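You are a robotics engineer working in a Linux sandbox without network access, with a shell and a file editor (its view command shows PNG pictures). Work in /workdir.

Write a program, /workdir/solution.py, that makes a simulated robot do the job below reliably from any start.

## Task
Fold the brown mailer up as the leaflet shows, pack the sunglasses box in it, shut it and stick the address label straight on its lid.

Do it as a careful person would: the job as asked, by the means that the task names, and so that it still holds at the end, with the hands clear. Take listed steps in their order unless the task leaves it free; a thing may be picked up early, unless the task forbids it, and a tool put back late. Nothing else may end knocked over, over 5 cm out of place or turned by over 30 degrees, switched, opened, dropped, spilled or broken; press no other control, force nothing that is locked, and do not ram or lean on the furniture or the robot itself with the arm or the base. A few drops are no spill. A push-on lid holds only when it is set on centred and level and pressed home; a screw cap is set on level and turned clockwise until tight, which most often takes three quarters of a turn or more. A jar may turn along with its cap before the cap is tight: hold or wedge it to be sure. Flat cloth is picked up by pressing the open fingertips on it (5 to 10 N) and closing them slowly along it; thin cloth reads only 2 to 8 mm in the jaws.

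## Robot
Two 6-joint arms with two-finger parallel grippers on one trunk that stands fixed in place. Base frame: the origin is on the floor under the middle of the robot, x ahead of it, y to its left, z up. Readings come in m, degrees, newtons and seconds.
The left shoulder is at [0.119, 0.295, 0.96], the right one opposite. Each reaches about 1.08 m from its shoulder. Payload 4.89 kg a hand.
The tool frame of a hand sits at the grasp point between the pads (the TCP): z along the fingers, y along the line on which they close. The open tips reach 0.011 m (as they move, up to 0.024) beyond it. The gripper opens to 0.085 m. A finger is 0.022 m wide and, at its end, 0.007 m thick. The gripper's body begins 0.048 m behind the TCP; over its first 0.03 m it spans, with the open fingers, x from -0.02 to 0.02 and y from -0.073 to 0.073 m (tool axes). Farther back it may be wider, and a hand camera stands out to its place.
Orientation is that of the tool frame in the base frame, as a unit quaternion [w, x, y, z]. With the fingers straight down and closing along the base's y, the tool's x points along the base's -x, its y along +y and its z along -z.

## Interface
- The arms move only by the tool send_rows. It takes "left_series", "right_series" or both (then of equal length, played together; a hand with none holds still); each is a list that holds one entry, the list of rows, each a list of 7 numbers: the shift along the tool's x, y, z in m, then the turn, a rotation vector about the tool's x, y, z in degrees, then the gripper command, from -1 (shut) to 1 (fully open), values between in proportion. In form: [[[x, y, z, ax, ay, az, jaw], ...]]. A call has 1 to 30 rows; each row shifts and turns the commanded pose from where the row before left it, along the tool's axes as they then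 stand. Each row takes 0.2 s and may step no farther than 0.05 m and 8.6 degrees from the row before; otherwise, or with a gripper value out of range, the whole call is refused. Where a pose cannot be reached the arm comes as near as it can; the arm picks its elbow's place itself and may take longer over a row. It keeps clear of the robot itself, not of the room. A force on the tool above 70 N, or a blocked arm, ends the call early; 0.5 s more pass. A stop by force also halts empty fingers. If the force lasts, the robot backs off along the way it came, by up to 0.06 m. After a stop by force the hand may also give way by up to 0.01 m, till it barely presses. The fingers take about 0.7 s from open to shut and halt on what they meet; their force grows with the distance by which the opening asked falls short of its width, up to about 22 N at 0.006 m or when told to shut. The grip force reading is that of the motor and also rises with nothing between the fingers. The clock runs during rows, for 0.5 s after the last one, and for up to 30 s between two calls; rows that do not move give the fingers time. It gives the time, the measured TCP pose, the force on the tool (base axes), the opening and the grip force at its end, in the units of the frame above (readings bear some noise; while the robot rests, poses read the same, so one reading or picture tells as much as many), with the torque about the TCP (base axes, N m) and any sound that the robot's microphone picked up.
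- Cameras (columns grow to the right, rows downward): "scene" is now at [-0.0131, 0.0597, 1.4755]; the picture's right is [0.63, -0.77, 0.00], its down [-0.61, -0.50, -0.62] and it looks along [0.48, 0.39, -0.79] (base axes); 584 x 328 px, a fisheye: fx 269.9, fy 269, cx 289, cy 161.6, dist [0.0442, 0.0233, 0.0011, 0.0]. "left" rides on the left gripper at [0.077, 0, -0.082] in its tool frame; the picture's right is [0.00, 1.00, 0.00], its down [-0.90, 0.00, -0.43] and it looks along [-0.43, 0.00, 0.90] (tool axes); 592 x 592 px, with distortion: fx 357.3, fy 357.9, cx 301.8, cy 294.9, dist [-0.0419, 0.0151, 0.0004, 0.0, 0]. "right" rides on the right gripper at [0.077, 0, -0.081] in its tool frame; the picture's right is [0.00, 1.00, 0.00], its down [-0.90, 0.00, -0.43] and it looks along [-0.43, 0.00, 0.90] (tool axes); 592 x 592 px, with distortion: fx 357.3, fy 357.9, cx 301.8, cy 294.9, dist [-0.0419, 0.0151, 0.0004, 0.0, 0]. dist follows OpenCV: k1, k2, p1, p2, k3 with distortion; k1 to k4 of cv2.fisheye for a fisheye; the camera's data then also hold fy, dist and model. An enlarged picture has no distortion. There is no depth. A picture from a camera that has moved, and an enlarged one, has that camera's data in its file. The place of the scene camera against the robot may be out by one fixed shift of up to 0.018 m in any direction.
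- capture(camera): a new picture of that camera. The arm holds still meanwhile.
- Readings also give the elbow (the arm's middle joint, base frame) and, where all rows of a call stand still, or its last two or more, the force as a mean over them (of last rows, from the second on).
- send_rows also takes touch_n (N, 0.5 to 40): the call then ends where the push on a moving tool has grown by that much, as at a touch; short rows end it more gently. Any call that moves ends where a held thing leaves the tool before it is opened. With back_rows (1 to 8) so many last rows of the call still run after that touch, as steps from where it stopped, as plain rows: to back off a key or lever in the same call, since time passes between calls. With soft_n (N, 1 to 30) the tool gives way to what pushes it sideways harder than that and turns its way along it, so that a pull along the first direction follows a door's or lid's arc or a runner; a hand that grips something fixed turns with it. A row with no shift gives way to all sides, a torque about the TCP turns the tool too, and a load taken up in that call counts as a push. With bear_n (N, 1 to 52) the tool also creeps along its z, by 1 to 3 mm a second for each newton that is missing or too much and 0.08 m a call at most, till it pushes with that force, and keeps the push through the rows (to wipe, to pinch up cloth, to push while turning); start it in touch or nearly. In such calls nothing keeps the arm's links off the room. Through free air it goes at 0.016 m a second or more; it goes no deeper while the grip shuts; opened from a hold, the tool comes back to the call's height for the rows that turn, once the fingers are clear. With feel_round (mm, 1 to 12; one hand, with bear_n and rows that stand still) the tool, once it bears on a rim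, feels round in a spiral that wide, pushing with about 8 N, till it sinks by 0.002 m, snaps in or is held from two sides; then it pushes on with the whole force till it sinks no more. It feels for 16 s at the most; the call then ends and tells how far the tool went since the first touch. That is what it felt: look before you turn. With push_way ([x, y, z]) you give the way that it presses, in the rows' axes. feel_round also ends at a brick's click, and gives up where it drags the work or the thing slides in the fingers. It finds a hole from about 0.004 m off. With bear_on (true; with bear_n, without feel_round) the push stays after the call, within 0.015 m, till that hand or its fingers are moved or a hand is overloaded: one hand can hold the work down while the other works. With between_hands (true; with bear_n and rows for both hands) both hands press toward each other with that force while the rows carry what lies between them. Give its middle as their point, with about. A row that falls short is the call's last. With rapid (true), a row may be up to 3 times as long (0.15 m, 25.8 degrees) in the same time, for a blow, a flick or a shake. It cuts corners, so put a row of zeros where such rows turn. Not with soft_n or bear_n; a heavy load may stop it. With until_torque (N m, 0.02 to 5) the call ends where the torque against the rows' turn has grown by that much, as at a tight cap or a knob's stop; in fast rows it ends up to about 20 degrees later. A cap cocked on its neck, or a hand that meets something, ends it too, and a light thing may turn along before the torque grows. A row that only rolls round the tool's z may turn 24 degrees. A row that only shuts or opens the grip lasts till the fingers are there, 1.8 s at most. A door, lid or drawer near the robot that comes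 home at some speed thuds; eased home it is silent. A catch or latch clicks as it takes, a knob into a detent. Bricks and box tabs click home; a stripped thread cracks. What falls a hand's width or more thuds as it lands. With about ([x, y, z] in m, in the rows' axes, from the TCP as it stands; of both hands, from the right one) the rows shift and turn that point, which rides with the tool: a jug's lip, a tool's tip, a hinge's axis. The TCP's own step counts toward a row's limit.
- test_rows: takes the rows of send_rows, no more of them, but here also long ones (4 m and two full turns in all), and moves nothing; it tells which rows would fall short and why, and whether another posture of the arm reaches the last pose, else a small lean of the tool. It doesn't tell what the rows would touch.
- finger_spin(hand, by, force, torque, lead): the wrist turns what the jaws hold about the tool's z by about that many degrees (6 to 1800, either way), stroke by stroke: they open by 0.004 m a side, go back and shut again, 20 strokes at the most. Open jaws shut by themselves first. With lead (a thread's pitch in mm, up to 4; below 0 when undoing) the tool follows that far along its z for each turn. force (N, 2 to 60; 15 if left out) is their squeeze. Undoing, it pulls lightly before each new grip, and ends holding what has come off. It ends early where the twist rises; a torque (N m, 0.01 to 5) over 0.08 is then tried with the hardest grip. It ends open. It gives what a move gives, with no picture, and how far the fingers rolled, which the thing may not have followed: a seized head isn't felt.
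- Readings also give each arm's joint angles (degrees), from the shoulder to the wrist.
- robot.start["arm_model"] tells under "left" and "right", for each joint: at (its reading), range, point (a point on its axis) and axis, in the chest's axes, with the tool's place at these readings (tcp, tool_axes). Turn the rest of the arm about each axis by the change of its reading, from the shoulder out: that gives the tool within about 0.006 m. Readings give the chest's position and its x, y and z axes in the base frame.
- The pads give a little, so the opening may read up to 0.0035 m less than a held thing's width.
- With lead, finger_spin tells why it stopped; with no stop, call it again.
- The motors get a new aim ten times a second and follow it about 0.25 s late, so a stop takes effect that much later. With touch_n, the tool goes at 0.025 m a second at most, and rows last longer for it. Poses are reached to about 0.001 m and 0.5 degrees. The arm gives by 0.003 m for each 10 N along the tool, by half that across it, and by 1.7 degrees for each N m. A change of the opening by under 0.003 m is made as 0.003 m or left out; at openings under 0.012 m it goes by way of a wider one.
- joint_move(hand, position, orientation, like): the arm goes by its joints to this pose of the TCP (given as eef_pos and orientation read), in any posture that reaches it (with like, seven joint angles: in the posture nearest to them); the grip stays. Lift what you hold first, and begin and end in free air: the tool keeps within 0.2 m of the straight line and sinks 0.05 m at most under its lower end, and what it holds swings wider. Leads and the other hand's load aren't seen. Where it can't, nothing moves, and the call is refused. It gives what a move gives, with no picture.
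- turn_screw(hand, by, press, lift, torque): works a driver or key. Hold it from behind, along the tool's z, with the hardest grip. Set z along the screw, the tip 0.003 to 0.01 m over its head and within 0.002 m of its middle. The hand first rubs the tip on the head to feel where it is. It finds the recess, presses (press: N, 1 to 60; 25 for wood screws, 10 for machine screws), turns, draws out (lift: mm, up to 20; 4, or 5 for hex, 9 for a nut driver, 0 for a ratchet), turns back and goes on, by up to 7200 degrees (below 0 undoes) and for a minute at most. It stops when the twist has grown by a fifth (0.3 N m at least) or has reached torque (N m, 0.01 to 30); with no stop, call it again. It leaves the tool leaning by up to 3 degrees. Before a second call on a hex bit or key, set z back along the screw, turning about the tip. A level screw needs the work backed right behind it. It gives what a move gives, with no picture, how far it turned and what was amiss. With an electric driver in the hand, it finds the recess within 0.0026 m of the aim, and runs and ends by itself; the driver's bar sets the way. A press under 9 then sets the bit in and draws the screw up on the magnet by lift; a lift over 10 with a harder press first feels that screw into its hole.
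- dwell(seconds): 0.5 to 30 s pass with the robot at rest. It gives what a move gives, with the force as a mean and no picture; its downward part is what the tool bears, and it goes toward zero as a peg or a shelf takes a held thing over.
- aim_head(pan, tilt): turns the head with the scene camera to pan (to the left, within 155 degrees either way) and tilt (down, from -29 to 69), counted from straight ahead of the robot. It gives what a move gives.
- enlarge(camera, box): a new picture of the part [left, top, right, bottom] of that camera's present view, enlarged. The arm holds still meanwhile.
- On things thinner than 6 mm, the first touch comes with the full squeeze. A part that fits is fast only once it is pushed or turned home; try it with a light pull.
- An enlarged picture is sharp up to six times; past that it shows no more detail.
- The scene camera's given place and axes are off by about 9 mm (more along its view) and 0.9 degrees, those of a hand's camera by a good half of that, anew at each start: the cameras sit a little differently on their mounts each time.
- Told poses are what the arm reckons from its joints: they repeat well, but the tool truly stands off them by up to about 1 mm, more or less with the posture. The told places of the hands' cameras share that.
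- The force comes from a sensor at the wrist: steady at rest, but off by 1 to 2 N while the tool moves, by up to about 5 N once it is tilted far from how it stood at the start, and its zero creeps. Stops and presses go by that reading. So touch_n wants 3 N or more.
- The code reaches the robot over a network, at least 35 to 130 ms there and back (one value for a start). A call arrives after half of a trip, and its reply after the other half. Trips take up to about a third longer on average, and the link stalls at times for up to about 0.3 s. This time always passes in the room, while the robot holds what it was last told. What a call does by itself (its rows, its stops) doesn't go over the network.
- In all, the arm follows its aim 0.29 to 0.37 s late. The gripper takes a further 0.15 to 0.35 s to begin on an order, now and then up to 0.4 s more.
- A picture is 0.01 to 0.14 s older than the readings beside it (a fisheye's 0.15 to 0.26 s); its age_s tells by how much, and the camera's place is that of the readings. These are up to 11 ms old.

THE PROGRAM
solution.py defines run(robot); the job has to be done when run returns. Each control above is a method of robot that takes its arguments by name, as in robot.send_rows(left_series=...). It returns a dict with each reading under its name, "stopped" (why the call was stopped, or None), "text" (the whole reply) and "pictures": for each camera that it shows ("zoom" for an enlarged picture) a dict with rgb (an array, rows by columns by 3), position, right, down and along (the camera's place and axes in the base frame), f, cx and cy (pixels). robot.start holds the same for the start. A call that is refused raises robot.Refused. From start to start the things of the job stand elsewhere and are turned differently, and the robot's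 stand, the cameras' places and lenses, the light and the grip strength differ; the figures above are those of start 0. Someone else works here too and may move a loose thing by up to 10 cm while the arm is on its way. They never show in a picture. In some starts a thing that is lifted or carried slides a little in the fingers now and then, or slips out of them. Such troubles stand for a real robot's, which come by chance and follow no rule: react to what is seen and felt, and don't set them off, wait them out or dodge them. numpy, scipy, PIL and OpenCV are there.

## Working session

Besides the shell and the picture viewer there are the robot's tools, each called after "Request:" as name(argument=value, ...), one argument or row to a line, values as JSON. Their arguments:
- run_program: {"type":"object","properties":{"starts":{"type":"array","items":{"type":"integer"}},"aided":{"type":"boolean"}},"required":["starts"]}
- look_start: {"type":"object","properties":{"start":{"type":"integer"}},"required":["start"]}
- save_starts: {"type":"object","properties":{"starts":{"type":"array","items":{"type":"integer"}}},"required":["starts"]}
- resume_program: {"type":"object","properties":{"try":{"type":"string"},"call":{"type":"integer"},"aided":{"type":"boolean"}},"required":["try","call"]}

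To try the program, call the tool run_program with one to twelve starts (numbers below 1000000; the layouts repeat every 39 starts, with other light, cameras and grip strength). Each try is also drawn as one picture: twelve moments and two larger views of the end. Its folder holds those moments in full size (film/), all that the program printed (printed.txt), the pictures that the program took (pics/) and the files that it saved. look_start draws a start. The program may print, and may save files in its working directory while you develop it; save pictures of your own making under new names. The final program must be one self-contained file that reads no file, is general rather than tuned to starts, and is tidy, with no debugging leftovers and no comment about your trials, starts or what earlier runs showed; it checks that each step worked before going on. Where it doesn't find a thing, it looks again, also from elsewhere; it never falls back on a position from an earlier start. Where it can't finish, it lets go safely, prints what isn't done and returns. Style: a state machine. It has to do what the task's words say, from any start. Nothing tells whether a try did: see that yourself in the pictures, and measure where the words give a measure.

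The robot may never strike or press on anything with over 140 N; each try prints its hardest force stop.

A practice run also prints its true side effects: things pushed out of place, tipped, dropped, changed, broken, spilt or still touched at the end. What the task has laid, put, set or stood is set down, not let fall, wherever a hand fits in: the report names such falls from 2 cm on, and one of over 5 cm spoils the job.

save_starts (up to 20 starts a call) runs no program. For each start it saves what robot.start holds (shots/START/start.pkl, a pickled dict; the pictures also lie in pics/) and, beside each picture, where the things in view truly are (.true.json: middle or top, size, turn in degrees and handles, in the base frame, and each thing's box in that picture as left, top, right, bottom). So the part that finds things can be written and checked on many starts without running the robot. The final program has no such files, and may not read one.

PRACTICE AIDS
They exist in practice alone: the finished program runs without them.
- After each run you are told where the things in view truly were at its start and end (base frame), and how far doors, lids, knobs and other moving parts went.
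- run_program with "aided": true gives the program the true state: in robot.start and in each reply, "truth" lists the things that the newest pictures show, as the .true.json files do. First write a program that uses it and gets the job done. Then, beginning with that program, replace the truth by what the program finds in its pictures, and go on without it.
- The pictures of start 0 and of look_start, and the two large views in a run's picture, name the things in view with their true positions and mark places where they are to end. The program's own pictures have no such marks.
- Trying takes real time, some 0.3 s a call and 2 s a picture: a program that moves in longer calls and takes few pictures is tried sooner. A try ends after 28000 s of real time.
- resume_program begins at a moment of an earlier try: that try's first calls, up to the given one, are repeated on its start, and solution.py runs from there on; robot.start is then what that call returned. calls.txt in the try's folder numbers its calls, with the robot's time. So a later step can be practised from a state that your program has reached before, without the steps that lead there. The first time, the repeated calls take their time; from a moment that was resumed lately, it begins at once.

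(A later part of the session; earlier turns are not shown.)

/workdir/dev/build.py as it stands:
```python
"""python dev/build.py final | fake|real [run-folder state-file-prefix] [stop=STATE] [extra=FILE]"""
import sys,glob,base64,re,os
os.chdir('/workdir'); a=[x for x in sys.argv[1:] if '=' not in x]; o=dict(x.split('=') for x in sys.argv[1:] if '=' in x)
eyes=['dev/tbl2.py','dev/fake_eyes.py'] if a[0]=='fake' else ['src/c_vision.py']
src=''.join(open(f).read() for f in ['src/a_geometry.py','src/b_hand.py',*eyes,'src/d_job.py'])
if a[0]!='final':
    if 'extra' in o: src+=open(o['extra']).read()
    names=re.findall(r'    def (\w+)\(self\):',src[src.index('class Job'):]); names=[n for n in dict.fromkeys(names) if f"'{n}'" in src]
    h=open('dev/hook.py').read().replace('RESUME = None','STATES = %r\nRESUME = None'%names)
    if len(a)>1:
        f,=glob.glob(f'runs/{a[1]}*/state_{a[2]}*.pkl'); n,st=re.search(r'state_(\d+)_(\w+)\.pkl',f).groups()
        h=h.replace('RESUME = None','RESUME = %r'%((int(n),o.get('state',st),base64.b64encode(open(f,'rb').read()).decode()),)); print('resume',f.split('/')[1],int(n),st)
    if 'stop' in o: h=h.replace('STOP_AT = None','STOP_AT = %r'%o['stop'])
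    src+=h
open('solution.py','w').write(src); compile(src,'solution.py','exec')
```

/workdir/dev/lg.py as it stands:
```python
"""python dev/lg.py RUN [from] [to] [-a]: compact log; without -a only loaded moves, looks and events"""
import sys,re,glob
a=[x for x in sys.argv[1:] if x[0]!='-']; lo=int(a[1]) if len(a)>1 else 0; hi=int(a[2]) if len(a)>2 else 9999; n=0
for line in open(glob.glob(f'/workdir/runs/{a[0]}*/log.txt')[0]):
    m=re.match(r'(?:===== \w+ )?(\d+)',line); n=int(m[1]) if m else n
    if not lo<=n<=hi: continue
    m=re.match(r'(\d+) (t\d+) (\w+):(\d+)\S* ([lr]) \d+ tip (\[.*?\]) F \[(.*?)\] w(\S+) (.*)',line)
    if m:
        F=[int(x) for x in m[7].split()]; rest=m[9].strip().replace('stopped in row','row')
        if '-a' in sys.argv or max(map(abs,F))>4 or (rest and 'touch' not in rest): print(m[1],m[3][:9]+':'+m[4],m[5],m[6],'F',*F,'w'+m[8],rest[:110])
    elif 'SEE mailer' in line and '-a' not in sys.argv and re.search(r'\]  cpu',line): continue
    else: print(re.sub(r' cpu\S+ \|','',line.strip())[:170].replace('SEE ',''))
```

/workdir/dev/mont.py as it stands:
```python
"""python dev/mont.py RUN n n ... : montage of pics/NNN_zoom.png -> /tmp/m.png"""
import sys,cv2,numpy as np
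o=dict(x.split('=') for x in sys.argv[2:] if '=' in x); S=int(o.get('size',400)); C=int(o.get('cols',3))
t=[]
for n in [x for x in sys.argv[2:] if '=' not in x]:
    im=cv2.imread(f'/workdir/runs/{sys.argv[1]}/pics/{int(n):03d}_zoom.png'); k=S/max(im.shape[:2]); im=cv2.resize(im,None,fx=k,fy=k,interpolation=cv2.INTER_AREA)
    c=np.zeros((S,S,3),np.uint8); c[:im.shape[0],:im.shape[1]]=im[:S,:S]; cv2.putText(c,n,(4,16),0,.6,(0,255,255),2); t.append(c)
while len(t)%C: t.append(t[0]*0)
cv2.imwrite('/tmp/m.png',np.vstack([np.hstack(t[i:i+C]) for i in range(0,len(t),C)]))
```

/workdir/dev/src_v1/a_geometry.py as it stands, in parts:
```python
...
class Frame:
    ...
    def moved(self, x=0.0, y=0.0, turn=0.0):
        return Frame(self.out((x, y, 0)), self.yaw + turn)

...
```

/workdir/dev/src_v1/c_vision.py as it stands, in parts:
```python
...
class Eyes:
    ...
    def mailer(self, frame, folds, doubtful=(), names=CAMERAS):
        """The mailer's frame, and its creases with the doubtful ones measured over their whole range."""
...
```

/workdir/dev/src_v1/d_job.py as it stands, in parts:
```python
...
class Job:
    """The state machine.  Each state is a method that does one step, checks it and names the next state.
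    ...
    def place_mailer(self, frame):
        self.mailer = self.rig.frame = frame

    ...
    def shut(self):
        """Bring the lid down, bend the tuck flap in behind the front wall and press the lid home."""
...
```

View /tmp/m.png

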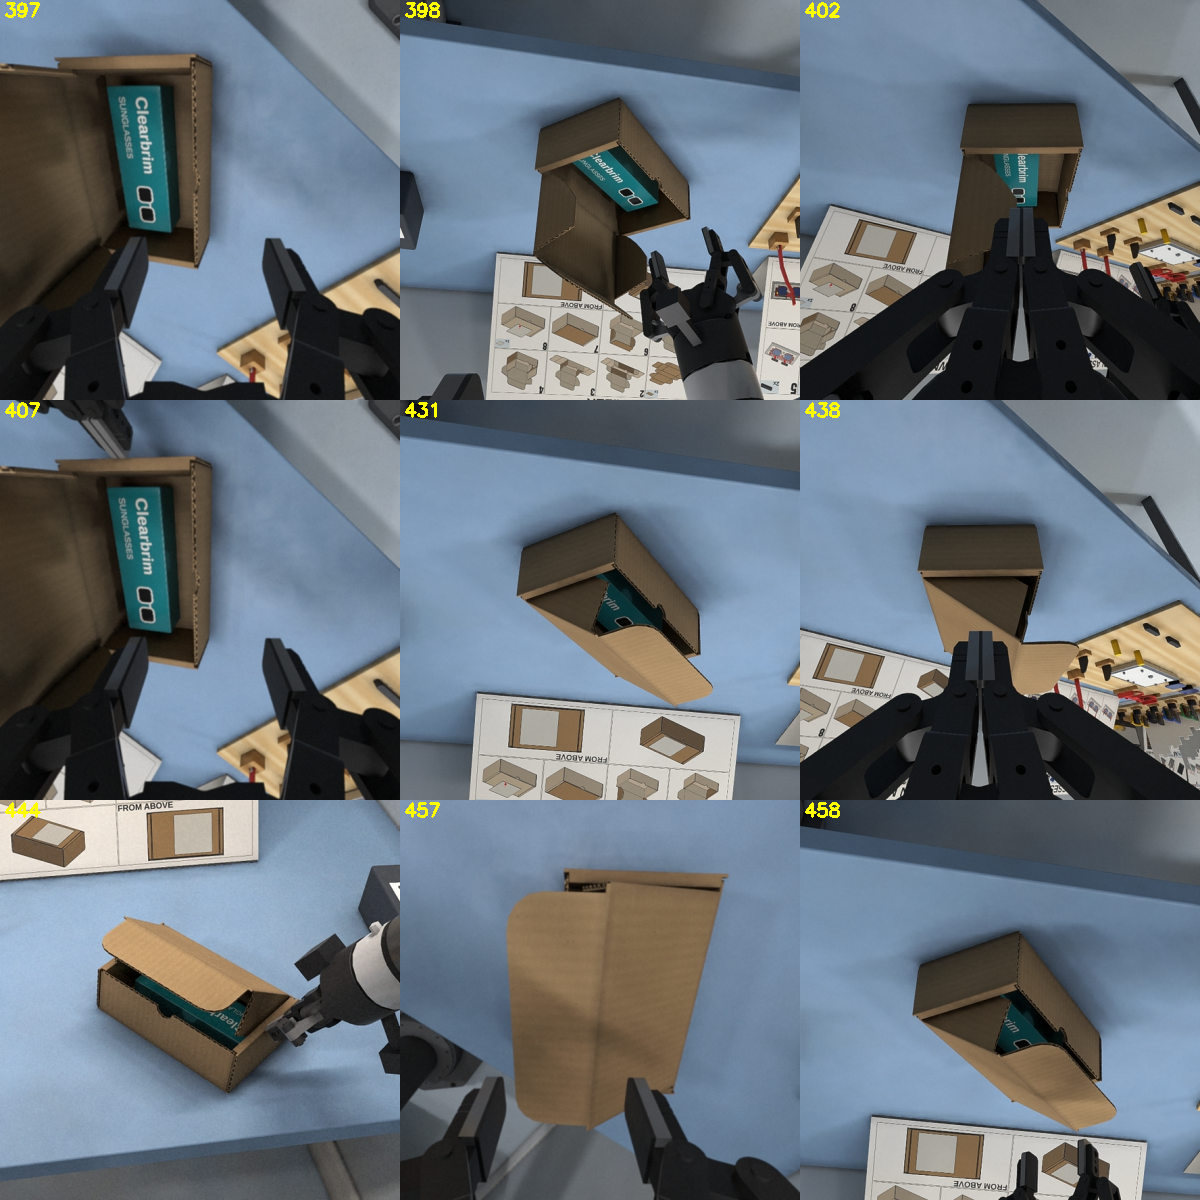

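```bash
cd /workdir
for r in runs/06[014]_start*; do n=$(basename $r); echo -n "$n "; python dev/lg.py $n 0 600 -a | awk '/===== roll_side/{p=1; printf "| "} /===== (fold_wing|crease_tuck)/{p=0} p' | grep -o "| \|[lr]wt=[-0-9]*\|click\|F [-0-9]* [-0-9]* [123][0-9] " | sed 's/F [-0-9]* [-0-9]* /F/; s/[lr]wt=//' | tr '\n' ' '; echo; done | cut -c1-170
python - <<'E'
def show(r,a,b):
    L=[l.split() for l in open(f'/workdir/runs/{r}/calls.txt')]
    L=[(int(l[0]),float(l[1]),l[3]) for l in L if l[0].isdigit()]
    print(r,' '.join(f"{n}{'e' if k=='enlarge' else ':%.1f'%(t-L[i-1][1])}" for i,(n,t,k) in enumerate(L) if a<=n<=b))
show('063_start1001',144,172); show('064_start1001',144,164);show('063_start1001',212,240); show('064_start1001',212,232)
E
```

```text
060_start162 |  92 74 70 77 78 click click 81 F17  87 |  99 73 70 78 click click 81 F18  87 
060_start171 |  99 76 70 78 79 click click 81 F18  88 |  99 75 71 78 79 click click 81 F18  88 
060_start177 |  93 71 69 77 78 click click 80 F17  84 |  99 73 70 77 78 click click 81 F18  85 
060_start180 |  97 73 70 78 79 click click 80 F18  84 |  99 74 70 78 click click 81 F18  85 
060_start183 |  97 73 71 78 79 click click 82 F17  86 |  99 73 71 78 79 click click 81 F19  87 
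060_start184 |  91 71 77 78 click click 81 F19  85 |  99 71 70 77 78 click click 81 F17  88 87 
060_start188 |  95 75 70 78 79 click click 81 F19  85 |  99 75 70 78 79 click click 81 F19  86 
060_start189 |  95 71 70 78 79 click click 80 F17  86 |  99 72 70 77 78 click click 81 F18  86 
061_start200 |  91 72 71 76 77 click click 81 F17  84 |  97 74 71 78 79 click click 82 F17  85 
061_start211 |  98 73 70 78 79 click click 81 F18  86 |  99 72 70 77 78 click click 81 F18  85 
061_start215 |  94 76 70 77 78 click click 81 F18  84 |  99 75 69 70 F18  75 76 click click 80 F24  89 88 
061_start220 |  99 73 70 78 click click 80 F18  87 |  99 76 77 click click 82 F19  86 
061_start221 |  94 74 70 77 78 click click 81 F18  84 |  99 75 70 78 click click 80 F18  86 
061_start222 |  83 72 70 74 click click 81 F18  84 |  99 75 70 78 click click 81 F17  86 
061_start225 |  95 73 70 77 78 click click 81 F18  83 |  99 71 78 click click 80 F18  86 
061_start232 |  93 74 70 77 click click 81 F18  84 |  99 73 70 78 79 click click 81 F18  85 
061_start233 |  -0 98 71 69 77 78 click click 81 F17  86 |  99 click click 81 F18  88 
064_start1001 |  85 78 click click 81 F16  85 |  99 71 70 76 click click 81 F18  85 
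064_start10566 |  90 79 click click 80 F16  86 |  99 72 70 77 78 click click 81 F18  85 
064_start3120 |  94 75 70 77 78 click click 81 F18  85 |  99 75 70 78 79 click click 80 F17  86 
064_start9047 |  96 72 70 78 click click 81 F18  88 |  99 76 70 79 click click 82 F17  86 
063_start1001 144e 145e 146:3.4 147e 148e 149:1.8 150:5.1 151:2.5 152:2.1 153:0.9 154:1.6 155:2.5 156:1.6 157:1.5 158:4.3 159:5.0 160e 161e 162e 163:5.5 164e 165e 166e 167:1.5 168e 169e 170e 171:3.7 172:2.2
064_start1001 144e 145e 146:3.4 147e 148e 149:1.8 150:6.7 151:2.6 152:4.7 153:1.9 154e 155e 156:1.8 157:6.7 158:1.3 159:3.6 160e 161e 162:3.5 163e 164e
063_start1001 212:1.5 213:2.3 214:1.0 215:1.5 216:5.1 217e 218e 219:1.6 220:6.7 221:5.1 222:4.2 223:1.5 224e 225e 226:3.7 227:0.9 228:2.9 229:2.5 230:6.2 231e 232e 233e 234:1.5 235e 236e 237e 238:3.6 239:1.9 240:1.5
064_start1001 212:2.3 213e 214e 215:3.4 216e 217e 218:1.8 219:6.7 220:2.7 221:4.6 222:1.9 223e 224e 225:1.8 226:6.7 227:1.3 228:3.7 229e 230e 231:3.6 232e
```

```bash
cd /workdir && cat > dev/x_bias.py <<'E'

BIAS = -6
_hold_down = Job.hold_down
def _biased(self, *a, **k):
    _hold_down(self, *a, **k)
    if not getattr(self, 'biased', 0):
        self.biased = 1
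        self.place_mailer(self.mailer.moved(y=BIAS))
Job.hold_down = _biased
E
python dev/build.py real 064_start3120 357_shut extra=dev/x_bias.py stop=peel_label
```

```text
resume 064_start3120 357 shut
```

Request:
resume_program(
  try="064_start3120",
  call=357,
  aided=true,
)

```text
start 3120: the program ran to its end; ended at 719 s after 24 calls; force stops 0; side effects: none; picture: runs/065_start3120/film.png
truly, at the start (base frame, m): brown mailer middle [0.581, 0.401, 0.741], turned -97.0 degrees; sunglasses box middle [0.827, 0.114, 0.758], turned -112.0 degrees; brown mailer inside top [0.585, 0.401, 0.743], turned -97.0 degrees; address label middle [0.967, 0.177, 0.815], turned -49.0 degrees; brow pad middle [0.389, 0.52, 0.754], turned -45.0 degrees; brown mailer front wall middle [0.492, 0.413, 0.741], turned to 0.0 degrees (shut 90.0, open 0.0); ear grip middle [0.438, 0.57, 0.764], turned -45.0 degrees; brown mailer left front ear middle [0.508, 0.533, 0.741], turned to -0.0 degrees (shut 90.0, open 0.0); brown mailer right front ear middle [0.478, 0.292, 0.741], turned to -0.0 degrees (shut 90.0, open 0.0); side shield middle [0.49, 0.622, 0.772], turned -45.0 degrees; brow pad middle [0.328, 0.581, 0.754], turned -45.0 degrees; ear grip middle [0.378, 0.631, 0.764], turned -45.0 degrees; brown mailer left outer wall middle [0.598, 0.53, 0.741], turned to -0.0 degrees (shut 90.0, open 0.0); left sport temple middle [0.543, 0.682, 0.816], turned -45.0 degrees; brown mailer right outer wall middle [0.565, 0.273, 0.741], turned to -0.0 degrees (shut 90.0, open 0.0); side shield middle [0.43, 0.683, 0.772], turned -45.0 degrees
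truly, at the end (base frame, m): brown mailer middle [0.644, 0.357, 0.741], turned -96.0 degrees; sunglasses box middle [0.65, 0.355, 0.761], turned 84.0 degrees; brown mailer inside top [0.648, 0.356, 0.743], turned -96.0 degrees; address label middle [0.967, 0.177, 0.815], turned -49.0 degrees; brown mailer lid middle [0.644, 0.357, 0.802], turned to 91.3 degrees (shut 90.0, open 0.0); brown mailer front wall middle [0.585, 0.363, 0.773], turned to 89.3 degrees (shut 90.0, open 0.0); brown mailer tuck flap middle [0.588, 0.363, 0.772], turned to 88.3 degrees (shut 90.0, open 0.0); brown mailer right wall top middle [0.634, 0.262, 0.805], turned to 84.6 degrees (shut 90.0, open 0.0); brown mailer left wall top middle [0.654, 0.451, 0.805], turned to 85.9 degrees (shut 90.0, open 0.0); brown mailer right lid wing middle [0.635, 0.271, 0.779], turned to 91.0 degrees (shut 90.0, open 0.0); brown mailer left lid wing middle [0.653, 0.443, 0.779], turned to 90.6 degrees (shut 90.0, open 0.0); brown mailer right front ear middle [0.601, 0.266, 0.772], turned to 89.6 degrees (shut 90.0, open 0.0); brown mailer left front ear middle [0.621, 0.455, 0.772], turned to 89.5 degrees (shut 90.0, open 0.0); brown mailer right inner wall middle [0.634, 0.266, 0.774], turned to 94.7 degrees (shut 90.0, open 0.0); brown mailer left inner wall middle [0.653, 0.448, 0.774], turned to 93.4 degrees (shut 90.0, open 0.0); brown mailer right outer wall middle [0.634, 0.259, 0.773], turned to 89.6 degrees (shut 90.0, open 0.0)
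truly, parts that move: brown mailer front wall turns from 90 (shut) to 0 (open) degrees: 0 at the start, -1.1 to 134.1 on the way, 89.3 at the end; brown mailer left front ear turns from 90 (shut) to 0 (open) degrees: -0 at the start, -0.2 to 160.8 on the way, 89.5 at the end; brown mailer right front ear turns from 90 (shut) to 0 (open) degrees: -0 at the start, -0.2 to 160.8 on the way, 89.6 at the end; brown mailer left outer wall turns from 90 (shut) to 0 (open) degrees: -0 at the start, -0 to 90.4 on the way, 89.6 at the end; brown mailer right outer wall turns from 90 (shut) to 0 (open) degrees: -0 at the start, -0.1 to 90.5 on the way, 89.6 at the end; brown mailer back wall turns from 90 (shut) to 0 (open) degrees: -0 at the start, -0.6 to 160.2 on the way, 91 at the end; brown mailer left back ear turns from 90 (shut) to 0 (open) degrees: 0 at the start, -71.5 to 158.2 on the way, 89.5 at the end; brown mailer left wall top turns from 90 (shut) to 0 (open) degrees: 0 at the start, 0 to 98.9 on the way, 85.9 at the end
357 shut; 381 peel_label;
```

```bash
cd /workdir
python dev/lg.py 065_start3120 366 381 -a | cut -c1-200; python dev/lg.py 064_start1001 142 156 -a | cut -c1-200; ls runs/063_start1001/pics | grep png | sed -n '/^1[6-9]/p' | sed 's/_zoom.png//' | tr '\n' ' '
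```

```text
366 mailer [-445 162 -52] err 1.1 1.6 -0.7 
367 shut:1701 l [-1 84 145] F 0 0 1 w0.0 PIN[104 5 60][1 -2 14]
368 shut:1702 l [-0 -3 123] F -1 2 4 w0.0 PIN[104 5 60][-0 -0 14] M=[-449 161 1 -50] B=[-443 164 21 130] lid=46 bw=91
369 shut:1705 l [-0 -4 123] F 1 2 2 w69.2 PIN[104 5 60][0 -0 14]
370 shut:1706 l [-0 -4 123] F -1 -2 1 w28.8 row 16 (left hand): the held thing left the tool; the commanded pose is now the measured one PIN[104 6 60][0 -
371 shut:1706 l [-0 -4 123] F -1 -4 2 w35.6 PIN[104 6 60][-0 -1 16] tuck=106
372 shut:1708 l [-0 -21 97] F 0 -6 1 w36.1 PIN[104 6 59][0 -0 16] M=[-447 162 1 -51] B=[-442 165 21 129] tuck=105 lid=68
373 shut:1709 l [0 -20 96] F 0 0 -1 w55.2 PIN[104 6 60][-0 -1 14] tuck=103 fw=89
374 shut:1710 l [-0 -26 68] F 0 -1 2 w55.7 PIN[104 6 60][-0 -1 14] tuck=93 lid=87
375 shut:1711 l [-0 -25 60] F 0 1 11 w56.8 PIN[104 6 60][-0 -1 14] tuck=88 lid=91
376 shut:1712 l [0 -26 195] F 0 0 -1 w55.2 PIN[104 6 59][0 -1 15]
377 shut:1713 r [151 6 140] F 0 1 -1 w0.0 
378 stand_off:1126 r [433 -276 471] F 1 0 -1 w85.1 
381 mailer [-446 161 -51] err 2.2 0.4 -0.1 
===== peel_label 381
142 carry:1416 l [-86 115 25] F -3 -2 13 w2.9 M=[-485 103 2 -85] bw=84 lid=0 row=-0
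143 present_s:1429 l [-49 -59 25] F 3 -3 14 w2.9 bw=85
145 mailer [-484 104 -85] err -0.2 1.2 -0.0 
===== fold_ears 145
146 fold_ears:1448 r [184 133 123] F 0 0 0 w0.0 PIN[-46 -60 25][0 -2 14]
148 mailer [-484 104 -85] err -0.8 1.2 -0.0 
149 fold_ears:1450 r [99 103 31] F 0 0 0 w0.0 PIN[-46 -60 25][4 -3 16]
150 fold_ears:1451 r [60 33 32] F 0 2 -2 w0.0 PIN[-46 -60 24][2 -3 18] M=[-484 104 2 -85] bw=84 rbe=154
151 fold_ears:1451 r [60 33 32] F 0 2 -3 w0.0 PIN[-46 -60 24][5 -2 20] bw=82 rbe=153
152 fold_ears:1452 r [178 29 111] F 0 2 -2 w0.0 PIN[-45 -60 23][4 -1 16] M=[-484 103 2 -85] rbe=88
153 fold_ears:1448 r [156 -117 149] F 0 1 -1 w0.0 PIN[-45 -60 23][2 -2 15]
155 mailer [-483 104 -85] err -0.8 0.9 -0.2 
156 fold_ears:1450 r [101 -102 32] F 0 1 -1 w0.0 PIN[-46 -61 23][2 -2 15]
160 161 162 164 165 166 173 174 177 178 192 193 194 196 197 198 
```

```bash
cd /workdir && python dev/mont.py 063_start1001 173 174 177 178 192 193 194 197 198 size=330; sed -i 's/^BIAS = .*/BIAS = -9/' dev/x_bias.py; python dev/build.py real 064_start3120 357_shut extra=dev/x_bias.py stop=peel_label
```

```text
resume 064_start3120 357 shut
```

View /tmp/m.png

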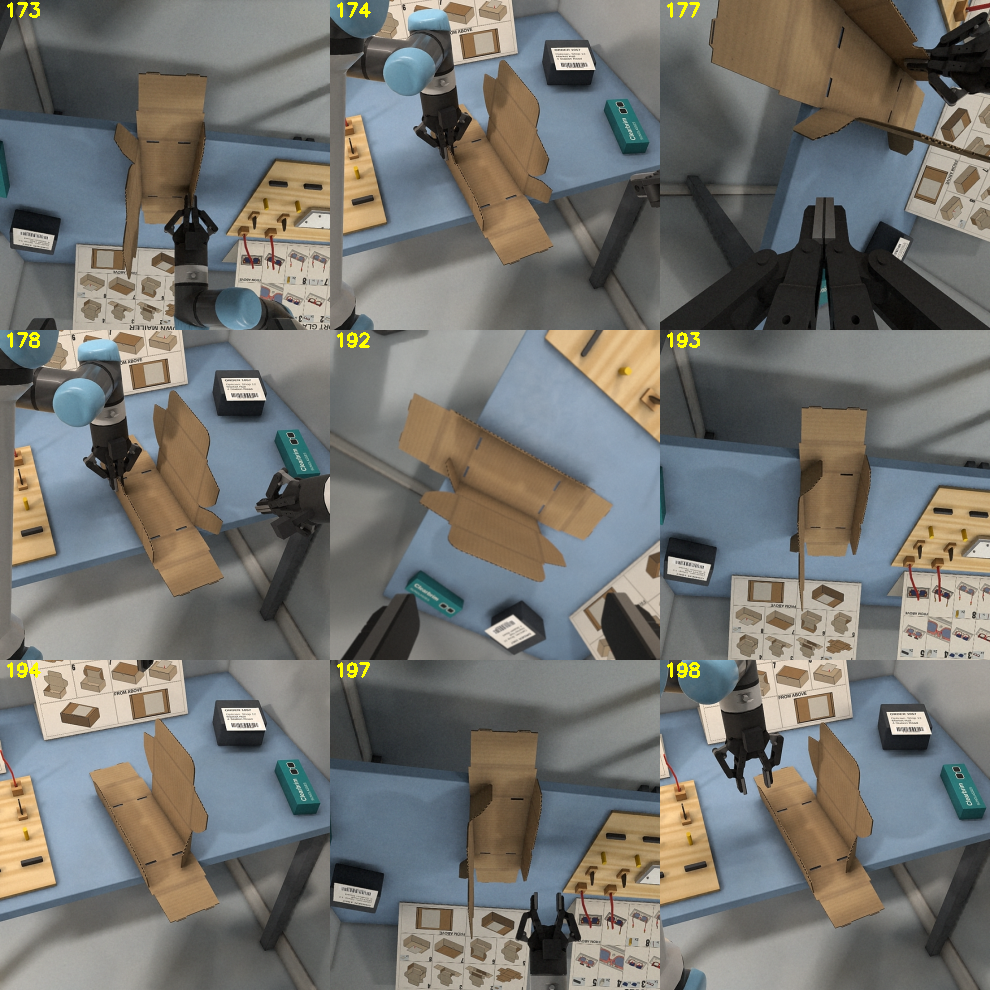

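Request:
resume_program(
  try="064_start3120",
  call=357,
  aided=true,
)

```text
start 3120: the program ran to its end; ended at 966 s after 167 calls; force stops 0; side effects: none; picture: runs/066_start3120/film.png
truly, at the start (base frame, m): brown mailer middle [0.581, 0.401, 0.741], turned -97.0 degrees; sunglasses box middle [0.827, 0.114, 0.758], turned -112.0 degrees; brown mailer inside top [0.585, 0.401, 0.743], turned -97.0 degrees; address label middle [0.967, 0.177, 0.815], turned -49.0 degrees; brow pad middle [0.389, 0.52, 0.754], turned -45.0 degrees; brown mailer front wall middle [0.492, 0.413, 0.741], turned to 0.0 degrees (shut 90.0, open 0.0); ear grip middle [0.438, 0.57, 0.764], turned -45.0 degrees; brown mailer left front ear middle [0.508, 0.533, 0.741], turned to -0.0 degrees (shut 90.0, open 0.0); brown mailer right front ear middle [0.478, 0.292, 0.741], turned to -0.0 degrees (shut 90.0, open 0.0); side shield middle [0.49, 0.622, 0.772], turned -45.0 degrees; brow pad middle [0.328, 0.581, 0.754], turned -45.0 degrees; ear grip middle [0.378, 0.631, 0.764], turned -45.0 degrees; brown mailer left outer wall middle [0.598, 0.53, 0.741], turned to -0.0 degrees (shut 90.0, open 0.0); left sport temple middle [0.543, 0.682, 0.816], turned -45.0 degrees; brown mailer right outer wall middle [0.565, 0.273, 0.741], turned to -0.0 degrees (shut 90.0, open 0.0); side shield middle [0.43, 0.683, 0.772], turned -45.0 degrees
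truly, at the end (base frame, m): brown mailer middle [0.654, 0.363, 0.741], turned -103.0 degrees; sunglasses box middle [0.662, 0.36, 0.761], turned 77.0 degrees; brown mailer inside top [0.658, 0.362, 0.743], turned -103.0 degrees; address label middle [0.967, 0.177, 0.815], turned -49.0 degrees; brown mailer tuck flap middle [0.593, 0.377, 0.864], turned to 48.1 degrees (shut 90.0, open 0.0); brown mailer lid middle [0.665, 0.361, 0.838], turned to 53.9 degrees (shut 90.0, open 0.0); brown mailer right lid wing middle [0.633, 0.279, 0.819], turned to 91.0 degrees (shut 90.0, open 0.0); brown mailer left lid wing middle [0.67, 0.448, 0.819], turned to 90.5 degrees (shut 90.0, open 0.0); brown mailer right wall top middle [0.634, 0.27, 0.805], turned to 84.9 degrees (shut 90.0, open 0.0); brown mailer left wall top middle [0.675, 0.456, 0.805], turned to 86.0 degrees (shut 90.0, open 0.0); brown mailer front wall middle [0.597, 0.376, 0.773], turned to 90.7 degrees (shut 90.0, open 0.0); brown mailer right front ear middle [0.602, 0.277, 0.771], turned to 89.5 degrees (shut 90.0, open 0.0); brown mailer right inner wall middle [0.634, 0.274, 0.774], turned to 94.5 degrees (shut 90.0, open 0.0); brown mailer right outer wall middle [0.633, 0.267, 0.773], turned to 89.6 degrees (shut 90.0, open 0.0); brown mailer left inner wall middle [0.674, 0.452, 0.774], turned to 93.4 degrees (shut 90.0, open 0.0); brown mailer left outer wall middle [0.676, 0.459, 0.773], turned to 89.6 degrees (shut 90.0, open 0.0)
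truly, parts that move: brown mailer front wall turns from 90 (shut) to 0 (open) degrees: 0 at the start, 0 to 91.2 on the way, 90.7 at the end; brown mailer left front ear turns from 90 (shut) to 0 (open) degrees: -0 at the start, -0 to 89.5 on the way, 89.5 at the end; brown mailer right front ear turns from 90 (shut) to 0 (open) degrees: -0 at the start, -0 to 90 on the way, 89.5 at the end; brown mailer left outer wall turns from 90 (shut) to 0 (open) degrees: -0 at the start, -0 to 89.6 on the way, 89.6 at the end; brown mailer right outer wall turns from 90 (shut) to 0 (open) degrees: -0 at the start, -0 to 90.4 on the way, 89.6 at the end; brown mailer tuck flap turns from 90 (shut) to 0 (open) degrees: 49.8 at the start, 46.2 to 104 on the way, 48.1 at the end; brown mailer left lid wing turns from 90 (shut) to 0 (open) degrees: 90.8 at the start, 90.5 to 90.8 on the way, 90.5 at the end; brown mailer right lid wing turns from 90 (shut) to 0 (open) degrees: 91 at the start, 91 to 91 on the way, 91 at the end
357 shut; TROUBLE the lid is not shut
shut: the lid is not shut
382 recover; 389 face_front; 389 square_wings; 392 shut; TROUBLE the lid is not shut
shut: the lid is not shut
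415 recover; 422 face_front; 422 square_wings; 425 shut; TROUBLE the lid is not shut
shut: the lid is not shut
448 recover; 455 face_front; 455 square_wings; 458 shut; TROUBLE the lid is not shut
shut: the lid is not shut
481 recover; 488 face_front; 488 square_wings; 491 shut; TROUBLE the lid is not shut
shut: the lid is not shut
514 recover; 521 face_front; 521 square_wings; Not done: folding the mailer, shutting the mailer, sticking the label on
```

```bash
cd /workdir && wc -l src/*.py && ls dev | head -80
```

```text
  184 src/a_geometry.py
  242 src/b_hand.py
  468 src/c_vision.py
  992 src/d_job.py
 1886 total
build.py
cam.py
card.py
data.py
dry.py
dry2.py
ed.py
fake_eyes.py
final_v1.py
go.sh
hook.py
kin.py
lay.py
layouts.py
lg.py
lg.sh
lg2.sh
lib0.py
lib1.py
lib2.py
mont.py
opt.py
peelopt.py
peelopt2.py
pinopt.py
plan.py
replay.py
replay2.py
search.py
shots.py
src_v1
st.py
steps.py
tb.pkl
tbl.py
tbl2.py
vis.py
x_bias.py
x_drop.py
```

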